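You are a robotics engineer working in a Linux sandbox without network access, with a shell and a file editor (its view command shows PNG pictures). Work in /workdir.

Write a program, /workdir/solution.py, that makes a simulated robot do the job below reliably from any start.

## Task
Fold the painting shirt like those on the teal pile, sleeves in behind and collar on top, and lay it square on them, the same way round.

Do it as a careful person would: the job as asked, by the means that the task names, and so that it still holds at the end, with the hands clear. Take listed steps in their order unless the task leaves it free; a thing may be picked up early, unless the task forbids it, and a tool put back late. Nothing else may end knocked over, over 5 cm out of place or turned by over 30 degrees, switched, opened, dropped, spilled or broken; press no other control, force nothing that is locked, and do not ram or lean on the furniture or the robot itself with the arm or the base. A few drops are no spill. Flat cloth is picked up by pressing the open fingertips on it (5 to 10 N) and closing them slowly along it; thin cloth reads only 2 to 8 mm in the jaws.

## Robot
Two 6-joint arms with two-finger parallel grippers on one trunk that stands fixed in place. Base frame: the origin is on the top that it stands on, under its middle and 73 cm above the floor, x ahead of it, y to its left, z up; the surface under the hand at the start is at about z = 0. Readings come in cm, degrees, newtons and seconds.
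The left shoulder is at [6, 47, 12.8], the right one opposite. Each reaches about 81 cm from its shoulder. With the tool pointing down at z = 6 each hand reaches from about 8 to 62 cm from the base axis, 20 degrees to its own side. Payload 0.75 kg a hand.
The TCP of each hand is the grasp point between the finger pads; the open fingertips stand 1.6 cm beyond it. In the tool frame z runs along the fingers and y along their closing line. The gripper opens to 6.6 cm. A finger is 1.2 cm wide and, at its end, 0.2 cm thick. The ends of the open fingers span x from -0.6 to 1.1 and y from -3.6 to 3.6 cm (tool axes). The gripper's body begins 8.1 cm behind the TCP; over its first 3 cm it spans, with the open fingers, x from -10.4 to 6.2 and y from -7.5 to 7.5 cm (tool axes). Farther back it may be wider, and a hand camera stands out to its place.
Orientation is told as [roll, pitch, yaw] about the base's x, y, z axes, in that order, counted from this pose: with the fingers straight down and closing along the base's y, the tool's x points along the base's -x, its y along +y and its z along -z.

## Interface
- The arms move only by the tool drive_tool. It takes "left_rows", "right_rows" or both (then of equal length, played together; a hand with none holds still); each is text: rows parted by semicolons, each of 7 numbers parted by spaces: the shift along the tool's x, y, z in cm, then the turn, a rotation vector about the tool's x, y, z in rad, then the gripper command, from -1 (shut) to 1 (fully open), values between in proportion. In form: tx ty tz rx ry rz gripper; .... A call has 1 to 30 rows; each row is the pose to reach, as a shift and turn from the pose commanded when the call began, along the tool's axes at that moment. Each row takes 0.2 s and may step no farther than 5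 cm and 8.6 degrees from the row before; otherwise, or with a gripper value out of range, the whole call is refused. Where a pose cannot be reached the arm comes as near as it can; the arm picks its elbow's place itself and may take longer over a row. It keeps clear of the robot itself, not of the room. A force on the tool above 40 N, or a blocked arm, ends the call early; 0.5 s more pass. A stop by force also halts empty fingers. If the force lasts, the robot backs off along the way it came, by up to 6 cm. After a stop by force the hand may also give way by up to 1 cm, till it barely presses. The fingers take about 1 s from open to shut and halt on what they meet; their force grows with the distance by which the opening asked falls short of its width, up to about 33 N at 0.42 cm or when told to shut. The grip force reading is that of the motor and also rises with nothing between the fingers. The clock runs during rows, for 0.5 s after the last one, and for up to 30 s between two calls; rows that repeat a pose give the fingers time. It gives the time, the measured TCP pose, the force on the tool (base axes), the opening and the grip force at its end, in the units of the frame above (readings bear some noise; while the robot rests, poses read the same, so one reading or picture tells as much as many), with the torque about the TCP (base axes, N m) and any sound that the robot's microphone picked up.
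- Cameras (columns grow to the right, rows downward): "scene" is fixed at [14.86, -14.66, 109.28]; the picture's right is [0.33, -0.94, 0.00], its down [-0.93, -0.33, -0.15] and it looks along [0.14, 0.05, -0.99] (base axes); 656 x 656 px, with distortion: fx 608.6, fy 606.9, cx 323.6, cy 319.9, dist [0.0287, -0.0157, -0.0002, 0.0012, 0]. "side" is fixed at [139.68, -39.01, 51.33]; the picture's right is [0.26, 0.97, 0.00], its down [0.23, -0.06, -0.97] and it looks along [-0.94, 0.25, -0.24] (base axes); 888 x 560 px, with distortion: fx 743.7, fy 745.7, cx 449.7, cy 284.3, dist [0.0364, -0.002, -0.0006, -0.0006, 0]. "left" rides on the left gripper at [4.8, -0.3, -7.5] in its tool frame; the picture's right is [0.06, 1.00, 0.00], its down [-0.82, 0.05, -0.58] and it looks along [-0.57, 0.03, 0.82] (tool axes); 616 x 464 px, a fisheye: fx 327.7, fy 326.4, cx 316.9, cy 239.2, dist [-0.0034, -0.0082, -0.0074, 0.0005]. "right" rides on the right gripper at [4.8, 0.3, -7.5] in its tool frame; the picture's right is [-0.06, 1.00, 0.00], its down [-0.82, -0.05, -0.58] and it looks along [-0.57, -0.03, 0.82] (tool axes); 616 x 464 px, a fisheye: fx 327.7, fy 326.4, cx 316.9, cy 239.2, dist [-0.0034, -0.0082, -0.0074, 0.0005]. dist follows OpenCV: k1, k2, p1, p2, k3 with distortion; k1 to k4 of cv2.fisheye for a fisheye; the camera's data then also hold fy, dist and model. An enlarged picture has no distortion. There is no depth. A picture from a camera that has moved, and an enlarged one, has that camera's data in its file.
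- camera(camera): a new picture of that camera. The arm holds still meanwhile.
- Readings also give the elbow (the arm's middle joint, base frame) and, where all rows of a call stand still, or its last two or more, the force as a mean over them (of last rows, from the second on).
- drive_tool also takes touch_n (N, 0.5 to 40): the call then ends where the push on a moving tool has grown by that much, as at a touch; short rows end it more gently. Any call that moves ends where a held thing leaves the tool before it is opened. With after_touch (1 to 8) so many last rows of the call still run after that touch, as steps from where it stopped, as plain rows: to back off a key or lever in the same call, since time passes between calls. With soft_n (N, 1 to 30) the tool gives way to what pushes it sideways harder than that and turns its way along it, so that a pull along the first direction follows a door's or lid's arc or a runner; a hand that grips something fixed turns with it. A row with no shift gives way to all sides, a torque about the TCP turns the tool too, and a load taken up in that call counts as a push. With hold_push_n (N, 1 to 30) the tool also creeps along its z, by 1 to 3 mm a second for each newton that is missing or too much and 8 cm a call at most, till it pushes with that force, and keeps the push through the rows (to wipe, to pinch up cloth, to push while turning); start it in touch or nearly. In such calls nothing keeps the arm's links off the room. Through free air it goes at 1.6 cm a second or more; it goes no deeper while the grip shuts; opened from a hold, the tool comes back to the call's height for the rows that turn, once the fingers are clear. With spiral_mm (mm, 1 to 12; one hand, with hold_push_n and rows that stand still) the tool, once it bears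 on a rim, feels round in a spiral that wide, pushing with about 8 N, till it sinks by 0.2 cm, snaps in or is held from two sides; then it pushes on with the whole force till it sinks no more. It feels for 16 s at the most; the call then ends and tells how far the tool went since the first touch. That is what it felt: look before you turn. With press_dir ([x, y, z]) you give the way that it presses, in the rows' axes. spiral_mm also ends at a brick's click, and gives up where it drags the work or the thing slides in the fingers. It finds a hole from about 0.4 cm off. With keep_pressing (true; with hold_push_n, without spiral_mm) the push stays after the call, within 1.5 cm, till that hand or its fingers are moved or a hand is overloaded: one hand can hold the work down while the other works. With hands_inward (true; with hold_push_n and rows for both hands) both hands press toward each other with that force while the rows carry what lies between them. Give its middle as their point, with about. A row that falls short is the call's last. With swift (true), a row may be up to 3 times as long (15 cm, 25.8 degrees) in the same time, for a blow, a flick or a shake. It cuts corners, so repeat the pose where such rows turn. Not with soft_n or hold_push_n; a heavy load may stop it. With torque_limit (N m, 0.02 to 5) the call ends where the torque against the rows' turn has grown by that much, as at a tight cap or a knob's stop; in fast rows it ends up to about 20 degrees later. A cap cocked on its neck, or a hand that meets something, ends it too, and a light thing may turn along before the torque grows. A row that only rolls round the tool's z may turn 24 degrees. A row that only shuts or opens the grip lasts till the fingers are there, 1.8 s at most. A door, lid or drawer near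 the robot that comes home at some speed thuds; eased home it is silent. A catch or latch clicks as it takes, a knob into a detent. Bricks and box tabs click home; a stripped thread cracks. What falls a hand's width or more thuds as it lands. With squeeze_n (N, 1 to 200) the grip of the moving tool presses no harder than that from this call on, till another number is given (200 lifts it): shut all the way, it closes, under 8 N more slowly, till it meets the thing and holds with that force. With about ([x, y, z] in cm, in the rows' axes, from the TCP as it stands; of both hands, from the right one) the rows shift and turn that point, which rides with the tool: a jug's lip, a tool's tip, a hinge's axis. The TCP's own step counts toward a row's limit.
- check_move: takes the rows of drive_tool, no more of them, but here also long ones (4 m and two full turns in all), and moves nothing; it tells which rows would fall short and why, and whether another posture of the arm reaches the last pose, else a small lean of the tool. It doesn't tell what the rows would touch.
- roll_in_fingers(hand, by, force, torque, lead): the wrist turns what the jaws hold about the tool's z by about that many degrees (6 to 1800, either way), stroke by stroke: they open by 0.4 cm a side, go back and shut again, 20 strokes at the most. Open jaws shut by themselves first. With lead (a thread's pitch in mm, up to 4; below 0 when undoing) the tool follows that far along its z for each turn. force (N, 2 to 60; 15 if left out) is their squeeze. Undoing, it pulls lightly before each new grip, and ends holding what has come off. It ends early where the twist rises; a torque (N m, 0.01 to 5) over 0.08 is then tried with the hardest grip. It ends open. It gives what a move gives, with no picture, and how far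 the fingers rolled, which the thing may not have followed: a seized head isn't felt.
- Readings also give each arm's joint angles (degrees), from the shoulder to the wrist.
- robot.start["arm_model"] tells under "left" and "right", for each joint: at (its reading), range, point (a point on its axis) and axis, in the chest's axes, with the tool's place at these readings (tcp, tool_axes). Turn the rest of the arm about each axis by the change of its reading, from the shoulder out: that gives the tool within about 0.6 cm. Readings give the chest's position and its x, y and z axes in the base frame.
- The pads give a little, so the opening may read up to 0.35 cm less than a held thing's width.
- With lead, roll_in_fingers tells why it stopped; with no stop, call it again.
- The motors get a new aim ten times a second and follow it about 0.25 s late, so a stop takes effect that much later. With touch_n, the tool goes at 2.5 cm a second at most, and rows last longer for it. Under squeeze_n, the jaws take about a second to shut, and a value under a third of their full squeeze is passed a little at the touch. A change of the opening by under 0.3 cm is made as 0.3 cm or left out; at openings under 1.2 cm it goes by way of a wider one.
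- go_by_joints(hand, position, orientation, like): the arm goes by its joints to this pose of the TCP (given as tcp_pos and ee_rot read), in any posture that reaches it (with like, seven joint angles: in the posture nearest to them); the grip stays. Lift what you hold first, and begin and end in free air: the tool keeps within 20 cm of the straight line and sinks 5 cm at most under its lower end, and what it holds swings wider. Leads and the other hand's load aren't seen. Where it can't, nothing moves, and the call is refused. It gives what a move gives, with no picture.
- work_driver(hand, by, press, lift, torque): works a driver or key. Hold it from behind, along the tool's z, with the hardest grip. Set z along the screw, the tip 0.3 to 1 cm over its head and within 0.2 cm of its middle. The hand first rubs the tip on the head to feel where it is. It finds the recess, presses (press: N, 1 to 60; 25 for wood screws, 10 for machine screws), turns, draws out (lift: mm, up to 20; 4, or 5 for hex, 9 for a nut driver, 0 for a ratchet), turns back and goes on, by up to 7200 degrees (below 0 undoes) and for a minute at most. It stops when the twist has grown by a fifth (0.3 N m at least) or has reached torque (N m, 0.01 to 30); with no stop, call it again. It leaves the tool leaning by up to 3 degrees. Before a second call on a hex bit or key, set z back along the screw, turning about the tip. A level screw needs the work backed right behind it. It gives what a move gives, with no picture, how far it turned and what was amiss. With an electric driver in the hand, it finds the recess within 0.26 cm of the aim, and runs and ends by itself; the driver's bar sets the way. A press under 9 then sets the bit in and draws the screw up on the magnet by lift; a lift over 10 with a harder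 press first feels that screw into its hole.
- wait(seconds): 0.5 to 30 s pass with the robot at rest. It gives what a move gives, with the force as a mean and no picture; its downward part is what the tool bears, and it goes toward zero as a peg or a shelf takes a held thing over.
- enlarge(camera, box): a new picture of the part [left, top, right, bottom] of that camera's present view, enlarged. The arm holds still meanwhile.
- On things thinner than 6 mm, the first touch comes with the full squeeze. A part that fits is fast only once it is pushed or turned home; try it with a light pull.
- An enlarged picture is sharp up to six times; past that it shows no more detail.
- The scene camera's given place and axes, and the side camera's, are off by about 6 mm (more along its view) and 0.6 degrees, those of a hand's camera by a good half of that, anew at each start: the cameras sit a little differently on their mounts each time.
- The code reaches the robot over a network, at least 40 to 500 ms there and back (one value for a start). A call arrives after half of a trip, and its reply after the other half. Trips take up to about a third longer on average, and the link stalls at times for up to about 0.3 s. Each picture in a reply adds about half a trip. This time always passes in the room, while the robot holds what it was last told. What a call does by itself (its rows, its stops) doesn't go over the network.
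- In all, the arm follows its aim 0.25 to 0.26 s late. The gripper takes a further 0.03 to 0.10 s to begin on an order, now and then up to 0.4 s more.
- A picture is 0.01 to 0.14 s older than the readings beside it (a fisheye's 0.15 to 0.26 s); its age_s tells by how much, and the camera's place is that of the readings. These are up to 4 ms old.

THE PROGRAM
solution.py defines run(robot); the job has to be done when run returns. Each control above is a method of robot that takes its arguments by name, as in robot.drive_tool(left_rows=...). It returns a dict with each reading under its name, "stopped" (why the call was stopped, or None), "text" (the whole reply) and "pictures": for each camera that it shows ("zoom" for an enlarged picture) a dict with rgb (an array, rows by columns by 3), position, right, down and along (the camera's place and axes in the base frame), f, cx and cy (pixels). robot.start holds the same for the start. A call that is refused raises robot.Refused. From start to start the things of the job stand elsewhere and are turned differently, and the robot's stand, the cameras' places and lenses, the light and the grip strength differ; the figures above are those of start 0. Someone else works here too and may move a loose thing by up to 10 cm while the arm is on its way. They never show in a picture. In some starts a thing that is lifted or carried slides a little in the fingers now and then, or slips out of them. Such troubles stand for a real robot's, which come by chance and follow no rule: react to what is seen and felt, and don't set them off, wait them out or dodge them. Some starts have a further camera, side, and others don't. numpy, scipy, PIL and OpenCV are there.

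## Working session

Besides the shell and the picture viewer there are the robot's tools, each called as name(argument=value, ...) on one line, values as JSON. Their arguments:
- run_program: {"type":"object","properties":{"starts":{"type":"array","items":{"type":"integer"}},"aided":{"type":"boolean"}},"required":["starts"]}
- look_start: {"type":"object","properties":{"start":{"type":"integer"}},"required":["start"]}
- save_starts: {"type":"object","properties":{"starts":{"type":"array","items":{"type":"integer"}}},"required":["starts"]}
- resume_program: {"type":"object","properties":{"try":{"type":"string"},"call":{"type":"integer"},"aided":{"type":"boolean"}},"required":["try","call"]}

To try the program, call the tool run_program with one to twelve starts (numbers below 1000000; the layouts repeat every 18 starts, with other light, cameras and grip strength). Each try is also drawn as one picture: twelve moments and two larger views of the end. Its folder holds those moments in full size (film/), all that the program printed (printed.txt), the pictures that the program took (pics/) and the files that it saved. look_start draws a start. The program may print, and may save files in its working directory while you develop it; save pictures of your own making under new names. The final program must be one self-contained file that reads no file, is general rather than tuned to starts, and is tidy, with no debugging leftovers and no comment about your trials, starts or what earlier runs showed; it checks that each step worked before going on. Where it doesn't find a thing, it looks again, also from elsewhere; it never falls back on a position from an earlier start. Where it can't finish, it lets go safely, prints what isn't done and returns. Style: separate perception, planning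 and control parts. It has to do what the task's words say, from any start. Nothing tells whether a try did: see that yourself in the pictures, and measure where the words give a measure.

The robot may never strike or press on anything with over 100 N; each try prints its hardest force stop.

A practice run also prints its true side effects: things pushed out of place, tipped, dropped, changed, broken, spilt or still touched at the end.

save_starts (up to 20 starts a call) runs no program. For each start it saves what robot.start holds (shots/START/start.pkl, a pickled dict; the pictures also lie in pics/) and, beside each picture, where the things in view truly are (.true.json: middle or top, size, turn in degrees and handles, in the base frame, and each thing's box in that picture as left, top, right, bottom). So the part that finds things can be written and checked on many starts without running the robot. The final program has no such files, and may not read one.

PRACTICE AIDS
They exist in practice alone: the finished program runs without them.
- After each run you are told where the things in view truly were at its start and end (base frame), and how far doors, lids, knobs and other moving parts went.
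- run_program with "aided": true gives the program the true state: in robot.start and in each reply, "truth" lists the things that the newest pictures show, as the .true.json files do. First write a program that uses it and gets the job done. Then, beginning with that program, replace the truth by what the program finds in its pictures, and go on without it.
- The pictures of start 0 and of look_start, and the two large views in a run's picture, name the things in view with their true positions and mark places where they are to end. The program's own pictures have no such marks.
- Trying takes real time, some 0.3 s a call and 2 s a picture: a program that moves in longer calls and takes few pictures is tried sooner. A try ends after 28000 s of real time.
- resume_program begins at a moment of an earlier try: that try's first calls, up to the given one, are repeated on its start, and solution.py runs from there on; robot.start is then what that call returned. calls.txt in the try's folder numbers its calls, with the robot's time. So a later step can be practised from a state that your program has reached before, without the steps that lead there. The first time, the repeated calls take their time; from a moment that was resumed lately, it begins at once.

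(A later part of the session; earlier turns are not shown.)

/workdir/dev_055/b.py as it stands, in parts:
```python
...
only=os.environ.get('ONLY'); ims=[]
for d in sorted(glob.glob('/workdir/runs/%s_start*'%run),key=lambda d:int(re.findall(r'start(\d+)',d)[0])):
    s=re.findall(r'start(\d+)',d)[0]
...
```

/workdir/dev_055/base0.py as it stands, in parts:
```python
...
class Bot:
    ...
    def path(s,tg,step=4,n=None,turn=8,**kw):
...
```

```bash
cd /workdir && B=0,56,-30,26 S=0.9 C=4 python3 dev/b.py 055 lay_on_pile 1; cat shots/0/pics/*scene*.true.json | head -60
```

```text
{"time_s": 0.0, "things": [{"name": "teal painting shirt", "centre": [31.2, 23.9, 3.2], "corners": [[41.8, 21.7, 0.2], [22.1, 32.0, 0.4], [20.2, 26.7, 0.4], [38.4, 13.4, 0.8]], "top_z": 11.1, "own_corners": [[23.6, 21.7, 0.1], [30.5, 24.1, 0.1], [38.2, 15.3, 0.1], [24.2, 30.2, 0.1]], "lies_open": 0.2, "neck": [39.9, 23.5, 0.5], "box": [86, 203, 215, 309]}, {"name": "folded teal shirt", "centre": [34.0, 47.7, 3.1], "size": [18.9, 22.9, 2.1], "yaw": 104.0, "tilt": 0, "foot_top_z": [2.1, 4.2], "box": [-17, 133, 79, 257]}, {"name": "folded teal shirt", "centre": [33.0, 46.5, 1.0], "size": [18.9, 22.9, 2.1], "yaw": 101.0, "tilt": 0, "foot_top_z": [-0.2, 2.2], "box": [-10, 150, 89, 263]}]}
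```

View /workdir/dev/m1.png

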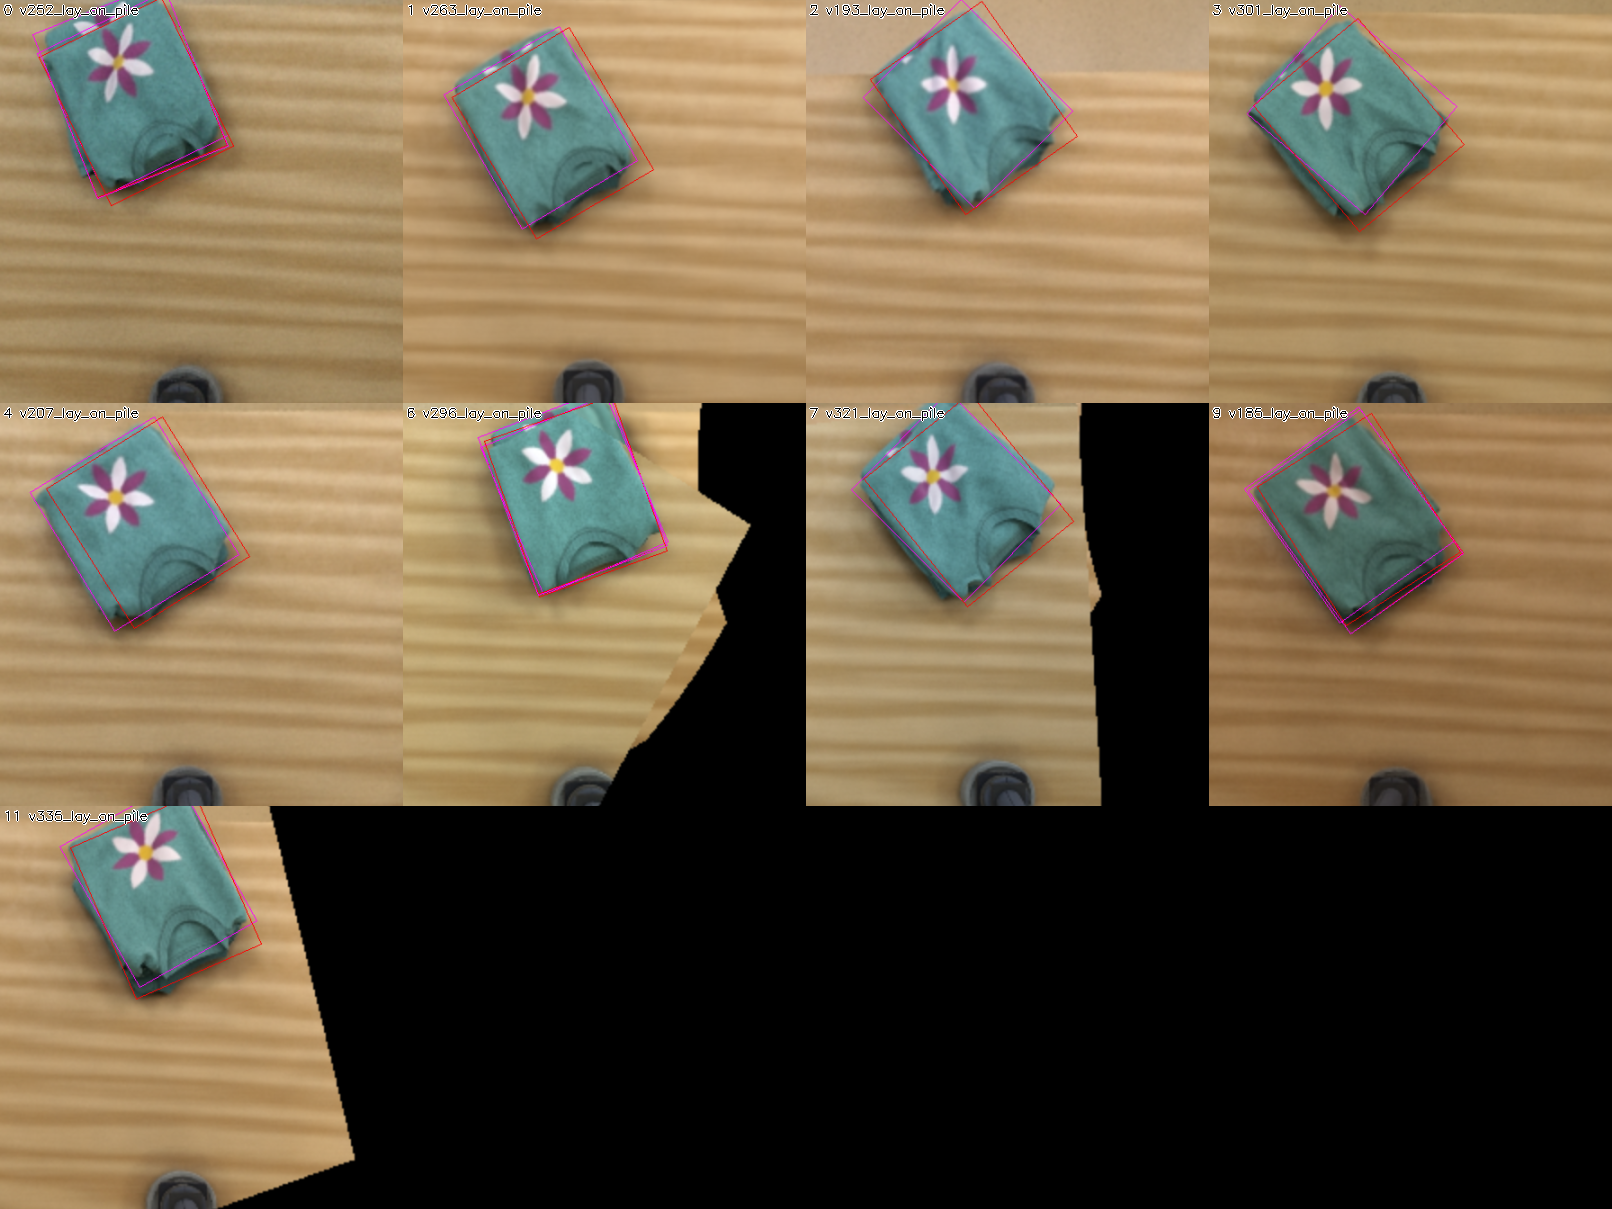

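```bash
cd /workdir && ls runs/055_start6 runs/055_start6/pics | tail -80 | tr '\n' ' '; echo; ls runs/055_start9/pics | tail -30 | tr '\n' ' '; echo; ls runs/055_start0/pics | tail -30 | tr '\n' ' '; for s in 0 1 2 3 4 6 7 9 11; do echo $s $(sed -n '/== turn_packet/,/== dock/p' runs/055_start$s/log.txt | grep -o "top[0-9.]*" | tr '\n' ' '); done
```

```text
121_right.json 121_right.png 127_left.json 127_left.png 128_right.json 128_right.png 138_scene.json 138_scene.png 146_scene.json 146_scene.png 149_right.json 149_right.png 153_right.json 153_right.png 165_scene.json 165_scene.png 168_right.json 168_right.png 173_right.json 173_right.png 175_left.json 175_left.png 184_scene.json 184_scene.png 192_scene.json 192_scene.png 196_left.json 196_left.png 197_right.json 197_right.png 218_scene.json 218_scene.png 226_scene.json 226_scene.png 229_right.json 229_right.png 242_scene.json 242_scene.png 245_right.json 245_right.png 249_right.json 249_right.png 251_scene.json 251_scene.png 263_scene.json 263_scene.png 273_scene.json 273_scene.png 283_scene.json 283_scene.png 293_scene.json 293_scene.png 303_scene.json 303_scene.png 304_scene.json 304_scene.png 307_right.json 307_right.png 311_right.json 311_right.png 316_left.json 316_left.png 317_right.json 317_right.png 331_scene.json 331_scene.png 334_right.json 334_right.png 338_right.json 338_right.png 340_side.json 340_side.png 341_scene.json 341_scene.png 344_right.json 344_right.png 355_scene.json 355_scene.png 366_scene.json 366_scene.png 
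171_scene.json 171_scene.png 172_scene.json 172_scene.png 184_scene.json 184_scene.png 195_scene.json 195_scene.png 196_scene.json 196_scene.png 200_left.json 200_left.png 201_right.json 201_right.png 215_scene.json 215_scene.png 218_right.json 218_right.png 220_side.json 220_side.png 221_scene.json 221_scene.png 232_scene.json 232_scene.png 243_scene.json 243_scene.png 253_scene.json 253_scene.png 263_scene.json 263_scene.png 
255_scene.json 255_scene.png 265_scene.json 265_scene.png 266_scene.json 266_scene.png 270_left.json 270_left.png 271_right.json 271_right.png 285_scene.json 285_scene.png 288_right.json 288_right.png 290_side.json 290_side.png 291_scene.json 291_scene.png 301_scene.json 301_scene.png 312_scene.json 312_scene.png 315_left.json 315_left.png 326_scene.json 326_scene.png 329_left.json 329_left.png 333_left.json 333_left.png 0 top4.1 top3.9
1 top4.1 top3.7
2 top3.9 top3.9
3 top4.2 top4.1
4 top3.6 top3.6
6 top3.9 top3.7
7 top4.3 top3.9
9 top3.7 top3.7
11 top3.7 top3.5
```

```bash
cd /workdir && cat > dev/side.py <<'E'
"""side.py RUN: zoomed crops of the last side pictures (around the stack) -> dev/m1.png"""
import sys,glob,json,cv2,numpy as np,os,re
sys.path.insert(0,'/workdir/dev'); g={}
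exec(open('/workdir/dev/s1_head.py').read()+open('/workdir/dev/s2_see.py').read(),g)
ims=[]
for d in sorted(glob.glob('/workdir/runs/%s_start*'%sys.argv[1]),key=lambda d:int(re.findall(r'start(\d+)',d)[0])):
    for f in sorted(glob.glob(d+'/pics/*_side.png'))[1:][-int(os.environ.get('K',1)):]:
        im=cv2.imread(f); b,gr,r=[im[...,i].astype(float)+2 for i in range(3)]
        m=(np.log(gr/r)>0.12)&(np.log(b/r)>0.08)&(gr>b*0.9); m=cv2.morphologyEx(m.astype('u1'),cv2.MORPH_OPEN,np.ones((5,5)))
        n,l,st,c=cv2.connectedComponentsWithStats(m); k=1+np.argmax(st[1:,4]); x,y=c[k].astype(int)
        im=cv2.copyMakeBorder(im,150,150,150,150,cv2.BORDER_CONSTANT)[y+150-55:y+150+55,x+150-115:x+150+115]
        im=cv2.resize(im,None,fx=2.3,fy=2.3,interpolation=cv2.INTER_CUBIC); cv2.putText(im,re.findall(r'start(\d+)',d)[0]+' '+os.path.basename(f)[:3],(3,16),0,0.6,(0,0,0),2); ims.append(im)
while len(ims)%3: ims.append(0*ims[0])
cv2.imwrite('/workdir/dev/m1.png',np.vstack([np.hstack(ims[i:i+3]) for i in range(0,len(ims),3)]))
E
python3 dev/side.py 055; python3 - <<'E'
import cv2,numpy as np
a=cv2.imread('/workdir/dev/m1.png')
w=[cv2.imread(f'/workdir/runs/055_start{s}/pics/{n}_right.png') for s,n in((0,288),(6,338),(9,218))]
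b=np.hstack([cv2.resize(x[0:330,108:508],(529,436),interpolation=cv2.INTER_CUBIC) for x in w])
cv2.imwrite('/workdir/dev/m1.png',np.vstack([a[:,:b.shape[1]],b[:,:a.shape[1]]]))
E
```

```text
(no output)
```

View /workdir/dev/m1.png

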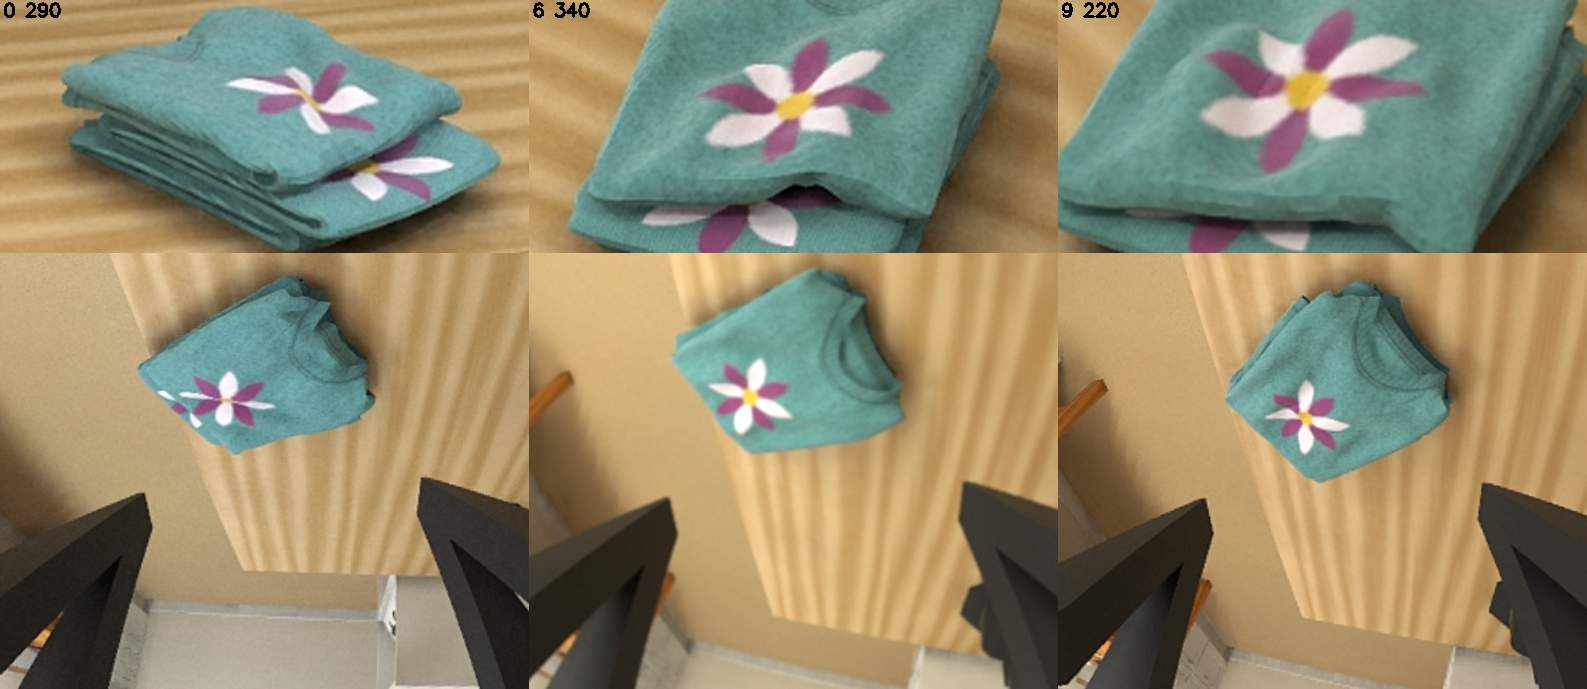

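```bash
cd /workdir && for s in 0 1 2 3 4 6 7 9 11; do echo "## $s"; sed -n '/== dock_pile/,$p' runs/055_start$s/log.txt | awk '/^pushes/{print substr($0,1,60)} /  table/{t=$3; k=0; on=1; next} on&&/drive #/{k++; if(k>=1&&k<=3){printf "   tab %s: %s %s %s %s %s %s\n", t,$4,$6,$7,$8,$10,$11}} /^stack|^box|^==/{on=0}' | grep -v "n3 \|n2 " | cut -c1-120; done | head -150
```

```text
## 0
pushes l20 w-90 s-13 l44 t11 c1.9 ->[39.5,4.5,26.4]
   tab 0.62: n5 tip[32.4,61.0,1.1] err[-0.1,-0.0,-0.0] F[-0.0,1.0,3.0]  
   tab 0.62: n30 tip[32.8,37.1,0.9] err[-0.1,-0.1,-0.2] F[8.0,-2.0,-4.0]  
pushes l20 w-90 s-18 l21 t5 c2.9 ->[40.3,5.0,26.4]
   tab 0.6: n5 tip[36.1,39.7,1.0] err[-0.2,-0.0,-0.1] F[1.0,0.0,4.0]  
   tab 0.6: n24 tip[36.7,18.2,0.9] err[-0.3,-0.0,-0.2] F[6.0,-5.0,-3.0]  
pushes r28 w90 s0 l13 t-31 c3.1 ->[41.2,20.7,-4.8] | l20 w-9
   tab -0.08: n5 tip[46.7,-5.4,0.3] err[-0.0,-0.3,-0.1] F[3.0,1.0,3.0]  
   tab -0.08: n24 tip[37.0,8.1,1.1] err[-0.0,0.3,0.7] F[9.0,14.0,0.0]  
pushes l20 w-90 s-12 l15 t32 c-0.7 ->[40.3,5.0,26.4]
   tab 0.51: n5 tip[41.2,33.2,1.0] err[-0.2,0.1,-0.0] F[1.0,-1.0,2.0]  
   tab 0.51: n24 tip[33.6,16.6,0.8] err[-0.1,-0.0,-0.2] F[6.0,-6.0,-3.0]  
pushes r20 w90 s0 l9 t-22 c3.1 ->[39.9,15.8,3.6] | l20 w-90 
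   tab -0.12: n5 tip[45.0,-6.5,0.3] err[0.0,-0.3,-0.1] F[2.0,1.0,3.0]  
   tab -0.12: n18 tip[37.5,2.4,0.3] err[-0.1,0.1,-0.0] F[9.0,13.0,-1.0]  
pushes l20 w-90 s-12 l10 t28 c-1.8 ->[40.3,5.0,26.4]
   tab 0.52: n5 tip[38.7,27.9,1.0] err[-0.2,0.1,-0.0] F[1.0,-1.0,3.0]  
   tab 0.52: n18 tip[32.7,16.2,0.8] err[-0.1,0.0,-0.2] F[5.0,-6.0,-2.0]  
pushes r28 w90 s0 l13 t-31 c3.1 ->[42.2,20.9,-8.5] | l6 w90 
   tab -0.07: n5 tip[46.0,-5.5,0.3] err[-0.0,-0.2,-0.1] F[4.0,1.0,3.0]  
   tab -0.07: n24 tip[37.0,8.4,1.0] err[-0.1,0.2,0.6] F[10.0,14.0,-0.0]  
pushes l6 w90 s16 l29 t33 c-4.3 ->[35.5,47.8,15.0]
   tab 0.27: n5 tip[42.4,6.0,0.6] err[-0.2,0.1,-0.1] F[1.0,-2.0,3.0]  
   tab 0.27: n30 tip[43.0,35.8,0.8] err[-0.1,-0.3,0.0] F[8.0,-4.0,-2.0]  
   tab 0.27: n6 tip[43.4,36.1,0.8] err[0.3,0.0,0.1] F[-7.0,3.0,1.0]  
pushes l6 w-180 s3 l9 t20 c-3.5 ->[34.0,47.8,15.0]
   tab -0.03: n6 tip[58.2,51.3,0.5] err[-0.3,0.1,-0.0] F[2.0,1.0,3.0]  
   tab -0.03: n18 tip[48.0,55.0,0.5] err[0.2,-0.1,0.0] F[-9.0,-3.0,1.0]  
## 1
pushes l20 w-90 s-4 l44 t38 c-0.4 ->[37.5,5.3,31.4]
   tab 0.7: n5 tip[33.0,61.4,1.2] err[-0.1,0.1,-0.0] F[0.0,0.0,3.0]  
   tab 0.7: n30 tip[27.6,36.9,1.1] err[-0.1,-0.1,-0.1] F[7.0,-3.0,-4.0]  
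pushes l20 w-90 s-2 l21 t20 c-0.8 ->[37.5,5.3,31.4]
   tab 1.08: n5 tip[27.3,38.2,1.2] err[-0.2,0.0,-0.3] F[0.0,-1.0,4.0]  
   tab 1.08: n30 tip[29.7,16.2,1.5] err[-0.2,-0.1,-0.1] F[5.0,-8.0,-2.0]  
pushes r28 w90 s0 l13 t-16 c1.5 ->[35.1,18.6,14.5] | l6 w90 
   tab 0.79: n5 tip[45.3,-5.8,1.1] err[0.0,-0.2,-0.2] F[2.0,1.0,3.0]  
   tab 0.79: n18 tip[36.7,5.3,1.2] err[-0.2,0.0,-0.1] F[10.0,13.0,-1.0]  
## 2
pushes l20 w-90 s4 l42 t37 c-1.9 ->[39.1,1.0,25.7]
   tab 0.87: n5 tip[31.0,54.7,1.4] err[-0.1,-0.0,0.0] F[2.0,2.0,4.0]  
   tab 0.87: n30 tip[28.0,32.2,1.3] err[-0.0,-0.2,-0.1] F[5.0,-3.0,-4.0]  
pushes l20 w-90 s2 l20 t14 c-1.3 ->[39.1,1.0,25.7]
   tab 0.78: n5 tip[27.7,32.2,1.3] err[-0.2,0.1,0.0] F[1.0,-0.0,5.0]  
   tab 0.78: n24 tip[32.0,12.4,1.1] err[-0.1,0.0,-0.1] F[5.0,-7.0,-2.0]  
pushes r20 w90 s0 l17 t-41 c3.1 ->[37.6,19.6,-4.4] | l6 w90 
   tab 0.55: n5 tip[47.6,-9.1,1.0] err[0.0,-0.2,-0.1] F[2.0,1.0,3.0]  
   tab 0.55: n24 tip[33.3,6.4,1.0] err[-0.2,-0.1,-0.0] F[7.0,14.0,-2.0]  
pushes l6 w90 s0 l23 t0 c-0.0 ->[41.4,39.8,-5.9] | l12 w-180
   tab 0.1: n6 tip[37.6,3.9,0.5] err[-0.0,0.2,-0.1] F[3.0,-3.0,3.0]  
   tab 0.1: n30 tip[40.2,26.5,0.5] err[0.1,-0.0,-0.1] F[-7.0,4.0,-1.0]  
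pushes l12 w-180 s-8 l9 t-8 c2.8 ->[30.5,39.8,-10.8]
   tab None: n6 tip[54.3,33.9,0.7] err[-0.2,0.0,-0.1] F[2.0,-1.0,3.0]  
   tab None: n18 tip[45.0,34.1,0.7] err[0.1,-0.1,-0.1] F[-9.0,3.0,0.0]  
pushes l20 w90 s3 l3 t-5 c1.4 ->[30.5,41.3,-10.8]
   tab 0.71: n5 tip[27.4,25.1,1.3] err[-0.1,0.1,0.1] F[1.0,-2.0,3.0]  
   tab 0.71: n12 tip[26.9,28.6,1.2] err[0.3,-0.0,-0.0] F[-3.0,5.0,-0.0]  
## 3
pushes l20 w-90 s-13 l32 t38 c0.6 ->[39.0,3.8,32.1]
   tab 0.57: n5 tip[40.6,47.9,1.0] err[-0.2,0.1,-0.0] F[1.0,1.0,4.0]  
   tab 0.57: n30 tip[33.9,16.2,1.0] err[0.2,0.0,-0.0] F[-6.0,6.0,1.0]  
   tab 0.57: n6 tip[32.3,15.4,1.0] err[-0.1,0.0,-0.1] F[4.0,-6.0,-2.0]  
pushes l12 w-180 s0 l5 t6 c-1.5 ->[39.3,4.6,49.4] | r6 w90 s
   tab -0.09: n6 tip[52.6,20.1,0.3] err[-0.2,0.2,-0.1] F[2.0,-1.0,4.0]  
   tab -0.09: n12 tip[48.3,16.9,0.7] err[0.2,-0.3,0.3] F[2.0,-2.0,4.0]  
pushes l12 w-180 s0 l3 t-4 c1.5 ->[38.9,2.9,48.3] | r20 w90 
   tab -0.09: n5 tip[51.3,16.4,0.2] err[-0.1,0.2,-0.2] F[2.0,0.0,3.0]  
   tab -0.09: n12 tip[50.2,13.0,0.4] err[0.1,-0.2,-0.0] F[-13.0,8.0,-1.0]  
pushes r12 w90 s0 l5 t-24 c6.2 ->[37.0,7.8,27.0] | l20 w-90 
   tab 0.26: n5 tip[46.6,-9.5,0.7] err[0.1,-0.2,-0.1] F[3.0,3.0,3.0]  
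   tab 0.26: n18 tip[37.3,-6.8,0.9] err[-0.1,0.1,0.2] F[8.0,9.0,-2.0]  
pushes l20 w-90 s-4 l4 t1 c0.5 ->[39.0,3.8,32.1]
   tab 0.35: n5 tip[30.6,19.1,0.8] err[-0.1,0.2,-0.1] F[1.0,-1.0,3.0]  
   tab 0.35: n12 tip[32.1,15.3,0.7] err[-0.2,0.0,-0.1] F[5.0,-6.0,-2.0]  
## 4
pushes l20 w-90 s-1 l35 t32 c-0.9 ->[38.9,4.3,30.4]
   tab 0.87: n5 tip[30.5,51.1,1.2] err[-0.0,0.0,-0.1] F[2.0,1.0,3.0]  
   tab 0.87: n24 tip[28.4,35.8,1.3] err[-0.0,0.0,-0.1] F[6.0,-3.0,-4.0]  
pushes l20 w-90 s-5 l20 t16 c-0.1 ->[38.9,4.3,30.4]
   tab 0.77: n5 tip[29.0,36.7,1.2] err[-0.2,0.2,-0.0] F[1.0,1.0,4.0]  
   tab 0.77: n24 tip[31.8,15.5,1.2] err[-0.2,-0.2,-0.1] F[5.0,-7.0,-2.0]  
pushes r28 w90 s0 l13 t-16 c1.5 ->[36.0,18.3,15.2] | l6 w90 
   tab 0.72: n5 tip[46.2,-5.9,1.2] err[-0.3,-0.0,-0.1] F[3.0,2.0,2.0]  
   tab 0.72: n18 tip[37.6,5.8,2.5] err[-0.3,0.7,1.3] F[9.0,16.0,3.0]  
pushes r28 w90 s0 l3 t-4 c1.5 ->[36.5,19.1,10.5] | l6 w90 s6
   tab None: n5 tip[39.3,3.1,2.7] err[0.5,0.1,1.9] F[2.0,-5.0,24.0]  
   tab None: n12 tip[36.9,6.6,2.5] err[-0.4,0.9,1.7] F[9.0,15.0,4.0]  
pushes l6 w90 s9 l19 t-9 c-0.9 ->[32.7,37.8,-1.2]
   tab None: n6 tip[39.4,6.2,2.1] err[-0.0,0.0,1.3] F[-0.0,-0.0,24.0]  
   tab None: n24 tip[33.9,25.8,2.2] err[0.6,1.2,1.3] F[5.0,-4.0,6.0] stopped in
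pushes l12 w-180 s-7 l7 t17 c-1.6 ->[31.2,37.8,-1.2]
   tab 0.21: n6 tip[52.8,32.8,0.5] err[-0.2,0.2,-0.2] F[3.0,-1.0,2.0]  
   tab 0.21: n18 tip[46.4,38.8,0.5] err[-0.0,-0.2,-0.2] F[-9.0,2.0,1.0]  
## 6
pushes l20 w-90 s-13 l52 t10 c2.1 ->[41.4,-0.6,19.8]
   tab 0.38: n5 tip[40.1,65.0,0.9] err[-0.0,0.1,0.1] F[2.0,-0.0,3.0]  
   tab 0.38: n30 tip[39.4,33.3,1.4] err[0.3,0.2,0.5] F[-8.0,9.0,16.0]  
   tab 0.38: n6 tip[38.2,32.5,0.8] err[0.0,-0.2,-0.1] F[6.0,-1.0,-4.0]  
pushes l6 w90 s0 l5 t-24 c6.2 ->[41.6,26.1,-4.8] | l20 w-90 
   tab -0.17: n6 tip[40.7,6.9,0.2] err[0.0,0.3,-0.2] F[2.0,-2.0,4.0]  
   tab -0.17: n18 tip[34.4,13.3,0.3] err[0.2,-0.1,-0.0] F[-4.0,8.0,0.0]  
pushes l20 w-90 s-9 l27 t22 c0.5 ->[41.4,-0.6,19.8]
   tab 0.41: n5 tip[42.3,39.4,0.6] err[-0.1,0.0,-0.3] F[2.0,0.0,2.0]  
   tab 0.41: n30 tip[37.2,11.9,0.9] err[-0.1,-0.2,0.0] F[6.0,-6.0,-2.0]  
pushes r20 w90 s0 l9 t-22 c3.1 ->[42.2,11.1,-1.2] | l20 w-90
   tab 0.16: n5 tip[45.5,-11.3,0.6] err[0.1,-0.1,-0.1] F[2.0,1.0,4.0]  
   tab 0.16: n18 tip[38.6,-2.2,0.8] err[-0.2,-0.0,0.2] F[7.0,10.0,-2.0]  
pushes l20 w-90 s-14 l10 t24 c-0.6 ->[41.4,-0.6,19.8]
   tab 0.46: n5 tip[42.6,23.3,0.7] err[-0.2,0.3,-0.3] F[2.0,-2.0,3.0]  
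   tab 0.46: n18 tip[36.2,11.8,1.0] err[-0.1,0.0,0.1] F[6.0,-7.0,-2.0]  
pushes r28 w90 s0 l19 t-23 c1.5 ->[41.0,20.8,-2.3] | l12 w90
   tab 0.25: n5 tip[47.0,-10.8,0.7] err[-0.1,-0.1,-0.0] F[3.0,1.0,2.0]  
   tab 0.25: n24 tip[38.8,7.9,0.9] err[-0.1,0.2,0.1] F[10.0,14.0,-3.0]  
pushes l6 w90 s2 l32 t13 c-1.0 ->[38.9,51.6,10.1]
   tab 0.04: n6 tip[42.1,6.9,0.1] err[-0.1,0.2,-0.4] F[2.0,-2.0,2.0]  
   tab 0.04: n30 tip[41.9,38.1,0.8] err[-0.1,-0.4,0.3] F[8.0,-4.0,-1.0]  
   tab 0.04: n6 tip[42.3,39.0,0.5] err[0.2,0.3,-0.1] F[-7.0,3.0,0.0]  
## 7
pushes l20 w-90 s-2 l31 t41 c-1.3 ->[38.9,4.6,34.5]
   tab 0.78: n5 tip[32.9,47.5,1.3] err[-0.2,0.0,0.0] F[2.0,-0.0,3.0]  
   tab 0.78: n30 tip[29.8,29.7,1.5] err[-1.2,14.3,0.3] F[-0.0,-1.0,-1.0] stopped in
pushes l20 w-90 s-8 l18 t8 c0.8 ->[40.4,2.6,30.5]
   tab 0.72: n5 tip[30.5,31.9,1.2] err[-0.1,0.0,0.0] F[1.0,-0.0,4.0]  
   tab 0.72: n24 tip[34.2,14.4,1.0] err[-0.1,-0.1,-0.2] F[5.0,-7.0,-2.0]  
## 9
pushes l20 w-90 s-4 l48 t55 c-0.7 ->[39.2,4.2,32.4]
   tab 0.39: n5 tip[43.5,62.7,0.8] err[-0.1,-0.1,-0.1] F[1.0,1.0,3.0]  
   tab 0.39: n30 tip[31.7,36.4,0.8] err[-0.0,0.2,-0.1] F[8.0,1.0,-4.0]  
   tab 0.39: n6 tip[30.7,36.1,0.8] err[-0.1,-0.1,-0.1] F[7.0,-2.0,-4.0]  
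pushes l20 w-90 s-3 l21 t25 c-0.9 ->[39.2,4.2,32.4]
   tab 0.94: n5 tip[30.9,36.9,1.3] err[0.1,-0.0,-0.1] F[1.0,1.0,3.0]  
   tab 0.94: n30 tip[31.2,14.9,1.2] err[-0.2,0.0,-0.2] F[5.0,-8.0,-2.0]  
pushes r20 w90 s0 l13 t-31 c3.1 ->[35.7,17.8,4.6] | l12 w90 
   tab 0.44: n5 tip[45.3,-7.0,0.7] err[-0.0,-0.1,-0.2] F[0.0,1.0,3.0]  
   tab 0.44: n24 tip[33.4,4.2,0.9] err[-0.2,-0.0,-0.0] F[8.0,12.0,-2.0]  
pushes l6 w90 s4 l33 t-26 c0.2 ->[39.2,50.3,-22.6]
   tab 0.27: n6 tip[36.9,4.1,0.6] err[-0.2,0.1,-0.2] F[-0.0,-2.0,3.0]  
   tab 0.27: n18 tip[34.1,17.5,0.8] err[0.2,-0.0,0.0] F[-5.0,7.0,-0.0]  
pushes l20 w90 s10 l20 t-13 c-0.8 ->[39.2,50.3,-22.6]
   tab 0.25: n5 tip[35.2,17.2,0.6] err[-0.3,0.1,-0.1] F[1.0,-1.0,3.0]  
   tab 0.25: n24 tip[35.1,38.0,0.9] err[0.3,0.3,0.1] F[-4.0,3.0,-1.0]  
pushes l12 w-180 s0 l4 t5 c-1.7 ->[39.2,50.3,-22.6]
   tab -0.04: n6 tip[57.1,42.9,0.4] err[-0.1,-0.1,-0.1] F[1.0,-0.0,2.0]  
   tab -0.04: n12 tip[54.0,46.2,0.5] err[0.1,0.2,0.0] F[-13.0,2.0,0.0]  
## 11
pushes l20 w-90 s-13 l35 t12 c1.8 ->[40.1,4.2,31.9]
   tab 1.12: n5 tip[29.3,51.6,1.8] err[-0.2,-0.0,0.2] F[1.0,1.0,3.0]  
   tab 1.12: n24 tip[30.8,36.1,1.5] err[0.0,-0.2,-0.1] F[6.0,-3.0,-3.0]  
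pushes l20 w-90 s-18 l23 t-7 c3.6 ->[41.5,2.1,27.9]
```

```bash
cd /workdir/dev && cat pushes.py t5.py; python3 pushes.py 055 | head -70
```

```text
import sys,glob,re,ast
from lib import *
for run in sys.argv[1:]:
  for d in sorted(glob.glob(f'/workdir/runs/{run}_start*'),key=lambda d:int(d.split('start')[1])):
    last=None; plan=None; tab=''; ph=''; err=''
    for l in open(d+'/log.txt'):
        if l.startswith('== dock'): ph='K'
        if l.startswith('== return'): ph='R'
        if l.startswith('== lay_on'): ph=''
        if not ph: continue
        if l.startswith('pushes'): plan=l.split(' | ')[0][7:].strip()
        if l.startswith('  table'): tab=l.split()[2]
        if l.startswith('PRINT'): err='!'
        if l.startswith('stack') or l.startswith('box'):
            T=[np.array(ast.literal_eval(t)) for t in re.findall(r"'(\[[^']*\])'",l)]
            if len(T)<2: continue
            b,t=[Place(v[:2],wrapped(v[2])) for v in T]
            if plan and plan!='None' and last:
                p=Push.between(last[0],b); rel=lambda b,t:np.round([*b.local(t.origin),wrapped(t.heading-b.heading)],1).tolist()
                print(d.split('start')[1],ph,plan.split(' ->')[0].ljust(28),'tab',tab.ljust(5),'got s%.0f l%.0f t%.0f'%(p.slant,p.length,p.turn),'top',rel(b,t),err)
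            plan=None; last=(b,t); err=''
from lib import *; from clear import *
import lib
def show(paths):
    if len(paths)==2: print('  gap',[round(float(gap(l,r,SHOULDER)),1) for l,r in zip(paths['left'],paths['right'])][:12])
    for h in paths: print('  ',h,'mast %.1f floor %.1f'%(min(mast(h,p,SHOULDER) for p in paths[h]),min(floor(h,p,SHOULDER) for p in paths[h])),'yaw %.0f %.0f'%(paths[h][0].yaw,paths[h][-1].yaw),np.round([paths[h][0].tip,paths[h][-1].tip]).tolist(),'lean',[round(np.linalg.norm(p.lean)) for p in paths[h]][:30])
def sp(x,y,h):
    place=Place(np.array([x,y],float),h); return Spread(place,polygon_mask(place.points(WHOLE_SHIRT)))
def strip(x,y,h):
    s=sp(x,y,h); return Spread(s.place,s.mask&(np.abs(s.place.local(GRID)[...,1])<9.3))
def G(P): return {h:p.pose.shifted(at_height(-p.out*p.opening/2,0)) for h,p in P.items()}
if __name__=='__main__':
  for along in (8,10,12.5,14,15.5):
    lib.LAY_REACH=along; s=sp(6,0,0); n=find_neckline(s.mask); P,holds=shoulder_pinches(n,{1:17,-1:17}); print('lay',along,holds)
    show({h:[P[h].pose]+p for h,p in lay_paths(holds,0,LIFT+SWING+LANDING).items()})
    if along in (8,14): print('halfturn'); show({h:lay_paths(holds,0,LIFT)[h][-1:]+p for h,p in half_turn_paths(holds).items()})
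  print('trail'); show(trailing_paths(sp(6,0,0).place))
  s=strip(6,2,1); P=collar_pinches(s); print('half'); show({h:[P[h].pose]+p for h,p in half_fold_paths(s,G(P),5).items()})
  H=np.array([11.,9.3]); pk=Packet(Place(np.array([42.,2]),181.),H,0,0); g=G({'right':tow_pinch(pk)})['right']; print('tow'); p,out=tow_path(pk,g); show({'right':[g]+p}); print([round(q.yaw) for q in p], np.round([q.tip[:2] for q in p[::3]]).tolist())
  import json
  def S(r): return r and ' | '.join('%s w%d s%d l%.0f t%.0f c%.1f'%(p.pusher()[0][0]+str(int(p.pusher()[1])),wrapped(p.way-p.slant),p.slant,p.length,p.turn,p.contact) for p in r)+str(np.round([*r[-1].place().origin,r[-1].place().heading]))
  for s in range(18):
    rng=np.random.default_rng(s); hd=28+rng.uniform(-12,12); pk=Packet(Place(TOWED.origin+rng.uniform(-3,3,2)+[0,1]+6*direction(hd),hd),H,0,0)
    cloth=outline(polygon_mask(pk.place.points(H*[[1,1],[1,-1],[-1,-1],[-1,1]])))[::4]
    T=sum([[v for v in (lambda d: d if isinstance(d,list) else [x for y in d.values() if isinstance(y,list) for x in y])(json.load(open(f'/workdir/shots/{s}/pics/000_{c}.true.json'))) if isinstance(v,dict)] for c in ('scene','side','left')],[])
    t=[t for t in T if 'folded' in t['name']][0]; home=Place(np.array(t['centre'][:2]),wrapped(t['yaw']-90)); b=np.maximum([41.5,42],home.origin+1.5)
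    t0=time.time(); r=plan_pushes(home,dock_goals(pk),b,cloth); t1=time.time(); dock=r[-1].place() if r else None; r2=dock and plan_pushes(dock,goals_near(home),b)
    print(s,np.round([*home.origin,home.heading]),np.round([*pk.place.origin,hd]),S(r),'%.1f'%(t1-t0),' <<>> ',S(r2),'%.1f'%(time.time()-t1))
    if s<3 and dock:
        P=corner_pinches(pk,dock); g=G(P); show({h:[P[h].pose,g[h]]+p for h,p in climb_paths(pk,g,dock).items()})
        on=Packet(Place(dock.point(-2.5,1),dock.heading),H,0,0); pass
        h,p,path=pull_off_plan(on,dock); show({h:[p.pose]+path})
0 K l20 w-90 s-13 l44 t11 c1.9   tab 0.62  got s-3 l21 t9 top [0.8, -0.3, 1.0] 
0 K l20 w-90 s-18 l21 t5 c2.9    tab 0.6   got s-6 l19 t6 top [0.4, -0.5, 0.0] 
0 K r28 w90 s0 l13 t-31 c3.1     tab -0.08 got s2 l9 t-19 top [1.1, 2.6, -13.0] 
0 K l20 w-90 s-12 l15 t32 c-0.7  tab 0.51  got s-5 l10 t18 top [-0.1, -0.6, -1.0] 
0 K r20 w90 s0 l9 t-22 c3.1      tab -0.12 got s2 l7 t-27 top [0.2, -0.4, 0.0] 
0 K l20 w-90 s-12 l10 t28 c-1.8  tab 0.52  got s-2 l8 t27 top [-0.0, -0.5, 0.0] 
0 R r28 w90 s0 l13 t-31 c3.1     tab -0.07 got s-5 l11 t-25 top [3.4, 0.9, -14.0] 
0 R l6 w90 s16 l29 t33 c-4.3     tab 0.27  got s-6 l29 t9 top [3.5, 1.9, -11.0] 
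0 R l6 w-180 s3 l9 t20 c-3.5     tab -0.03 got s-18 l8 t10 top [0.9, 2.3, -12.0] 
1 K l20 w-90 s-4 l44 t38 c-0.4   tab 0.7   got s-2 l24 t21 top [1.1, 0.3, 0.0] 
1 K l20 w-90 s-2 l21 t20 c-0.8   tab 1.08  got s-1 l20 t21 top [0.3, -1.0, -1.0] 
2 K l20 w-90 s4 l42 t37 c-1.9    tab 0.87  got s6 l22 t21 top [1.7, -0.5, 4.0] 
2 K l20 w-90 s2 l20 t14 c-1.3    tab 0.78  got s10 l20 t24 top [1.2, -0.7, 4.0] 
2 R r20 w90 s0 l17 t-41 c3.1     tab 0.55  got s1 l16 t-39 top [3.0, -0.5, 1.0] 
2 R l6 w90 s0 l23 t0 c-0.0       tab 0.1   got s4 l20 t3 top [2.8, 0.2, 1.0] 
2 R l12 w-180 s-8 l9 t-8 c2.8    tab None  got s0 l7 t-2 top [0.4, 0.0, 0.0] 
2 R l20 w90 s3 l3 t-5 c1.4       tab 0.71  got s1 l2 t-1 top [0.3, -0.2, -1.0] 
3 K l20 w-90 s-13 l32 t38 c0.6   tab 0.57  got s-6 l28 t48 top [0.7, -0.4, 4.0] 
3 K l12 w-180 s0 l5 t6 c-1.5     tab -0.09 got s18 l3 t7 top [-0.1, -0.5, 6.0] 
3 K l12 w-180 s0 l3 t-4 c1.5     tab -0.09 got s21 l1 t-1 top [-0.4, -0.6, 6.0] 
3 K r12 w90 s0 l5 t-24 c6.2      tab 0.26  got s6 l4 t-17 top [-0.2, 0.0, 3.0] 
3 K l20 w-90 s-4 l4 t1 c0.5      tab 0.35  got s-2 l2 t9 top [-0.3, -0.3, 3.0] 
4 K l20 w-90 s-1 l35 t32 c-0.9   tab 0.87  got s2 l15 t16 top [1.3, 0.3, 2.0] 
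4 K l20 w-90 s-5 l20 t16 c-0.1   tab 0.77  got s0 l19 t19 top [0.6, -0.5, 1.0] 
4 R r28 w90 s0 l13 t-16 c1.5     tab 0.72  got s4 l4 t-9 top [2.6, 6.2, -7.0] 
4 R r28 w90 s0 l3 t-4 c1.5       tab None  got s4 l3 t-7 top [2.5, 6.6, -7.0] 
4 R l6 w90 s9 l19 t-9 c-0.9      tab None  got s7 l16 t-30 top [1.5, 8.8, -5.0] !
4 R l12 w-180 s-7 l7 t17 c-1.6   tab 0.21  got s-2 l3 t12 top [-0.3, 9.6, 0.0] 
6 K l20 w-90 s-13 l52 t10 c2.1   tab 0.38  got s-7 l30 t9 top [1.2, -0.0, 3.0] 
6 K l6 w90 s0 l5 t-24 c6.2       tab -0.17 got s-1 l6 t-21 top [1.1, -0.5, 3.0] 
6 K l20 w-90 s-9 l27 t22 c0.5    tab 0.41  got s-2 l25 t25 top [1.1, -0.2, 1.0] 
6 K r20 w90 s0 l9 t-22 c3.1      tab 0.16  got s0 l9 t-24 top [1.1, -0.5, 0.0] 
6 K l20 w-90 s-14 l10 t24 c-0.6  tab 0.46  got s-5 l9 t24 top [1.1, -0.3, -1.0] 
6 R r28 w90 s0 l19 t-23 c1.5     tab 0.25  got s-1 l17 t-24 top [2.1, 0.3, -1.0] 
6 R l6 w90 s2 l32 t13 c-1.0      tab 0.04  got s6 l31 t11 top [2.4, 0.9, -1.0] 
7 K l20 w-90 s-2 l31 t41 c-1.3   tab 0.78  got s3 l16 t28 top [1.2, -0.5, 4.0] !
7 K l20 w-90 s-8 l18 t8 c0.8     tab 0.72  got s-0 l18 t17 top [0.7, -0.9, 4.0] 
9 K l20 w-90 s-4 l48 t55 c-0.7   tab 0.39  got s-3 l28 t34 top [1.2, 0.4, -1.0] 
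9 K l20 w-90 s-3 l21 t25 c-0.9   tab 0.94  got s0 l20 t24 top [0.6, -0.7, 1.0] 
9 R r20 w90 s0 l13 t-31 c3.1     tab 0.44  got s5 l12 t-30 top [2.9, 0.1, -1.0] 
9 R l6 w90 s4 l33 t-26 c0.2      tab 0.27  got s4 l14 t-14 top [2.8, 0.0, -2.0] 
9 R l20 w90 s10 l20 t-13 c-0.8   tab 0.25  got s3 l19 t-15 top [2.3, 0.6, -2.0] 
9 R l12 w-180 s0 l4 t5 c-1.7     tab -0.04 got s1 l2 t-1 top [0.1, 1.0, -2.0] 
11 K l20 w-90 s-13 l35 t12 c1.8   tab 1.12  got s-6 l13 t15 top [0.3, -1.5, 3.0] 
11 K l20 w-90 s-18 l23 t-7 c3.6   tab 0.91  got s-11 l19 t0 top [-0.0, -5.2, 2.0] 
11 K r20 w90 s0 l11 t-40 c4.6     tab 0.4   got s-11 l5 t-18 top [1.3, -0.7, -13.0] 
11 K l20 w-90 s-17 l10 t26 c-0.5  tab 0.32  got s-14 l9 t18 top [0.7, -1.6, -8.0] 
```

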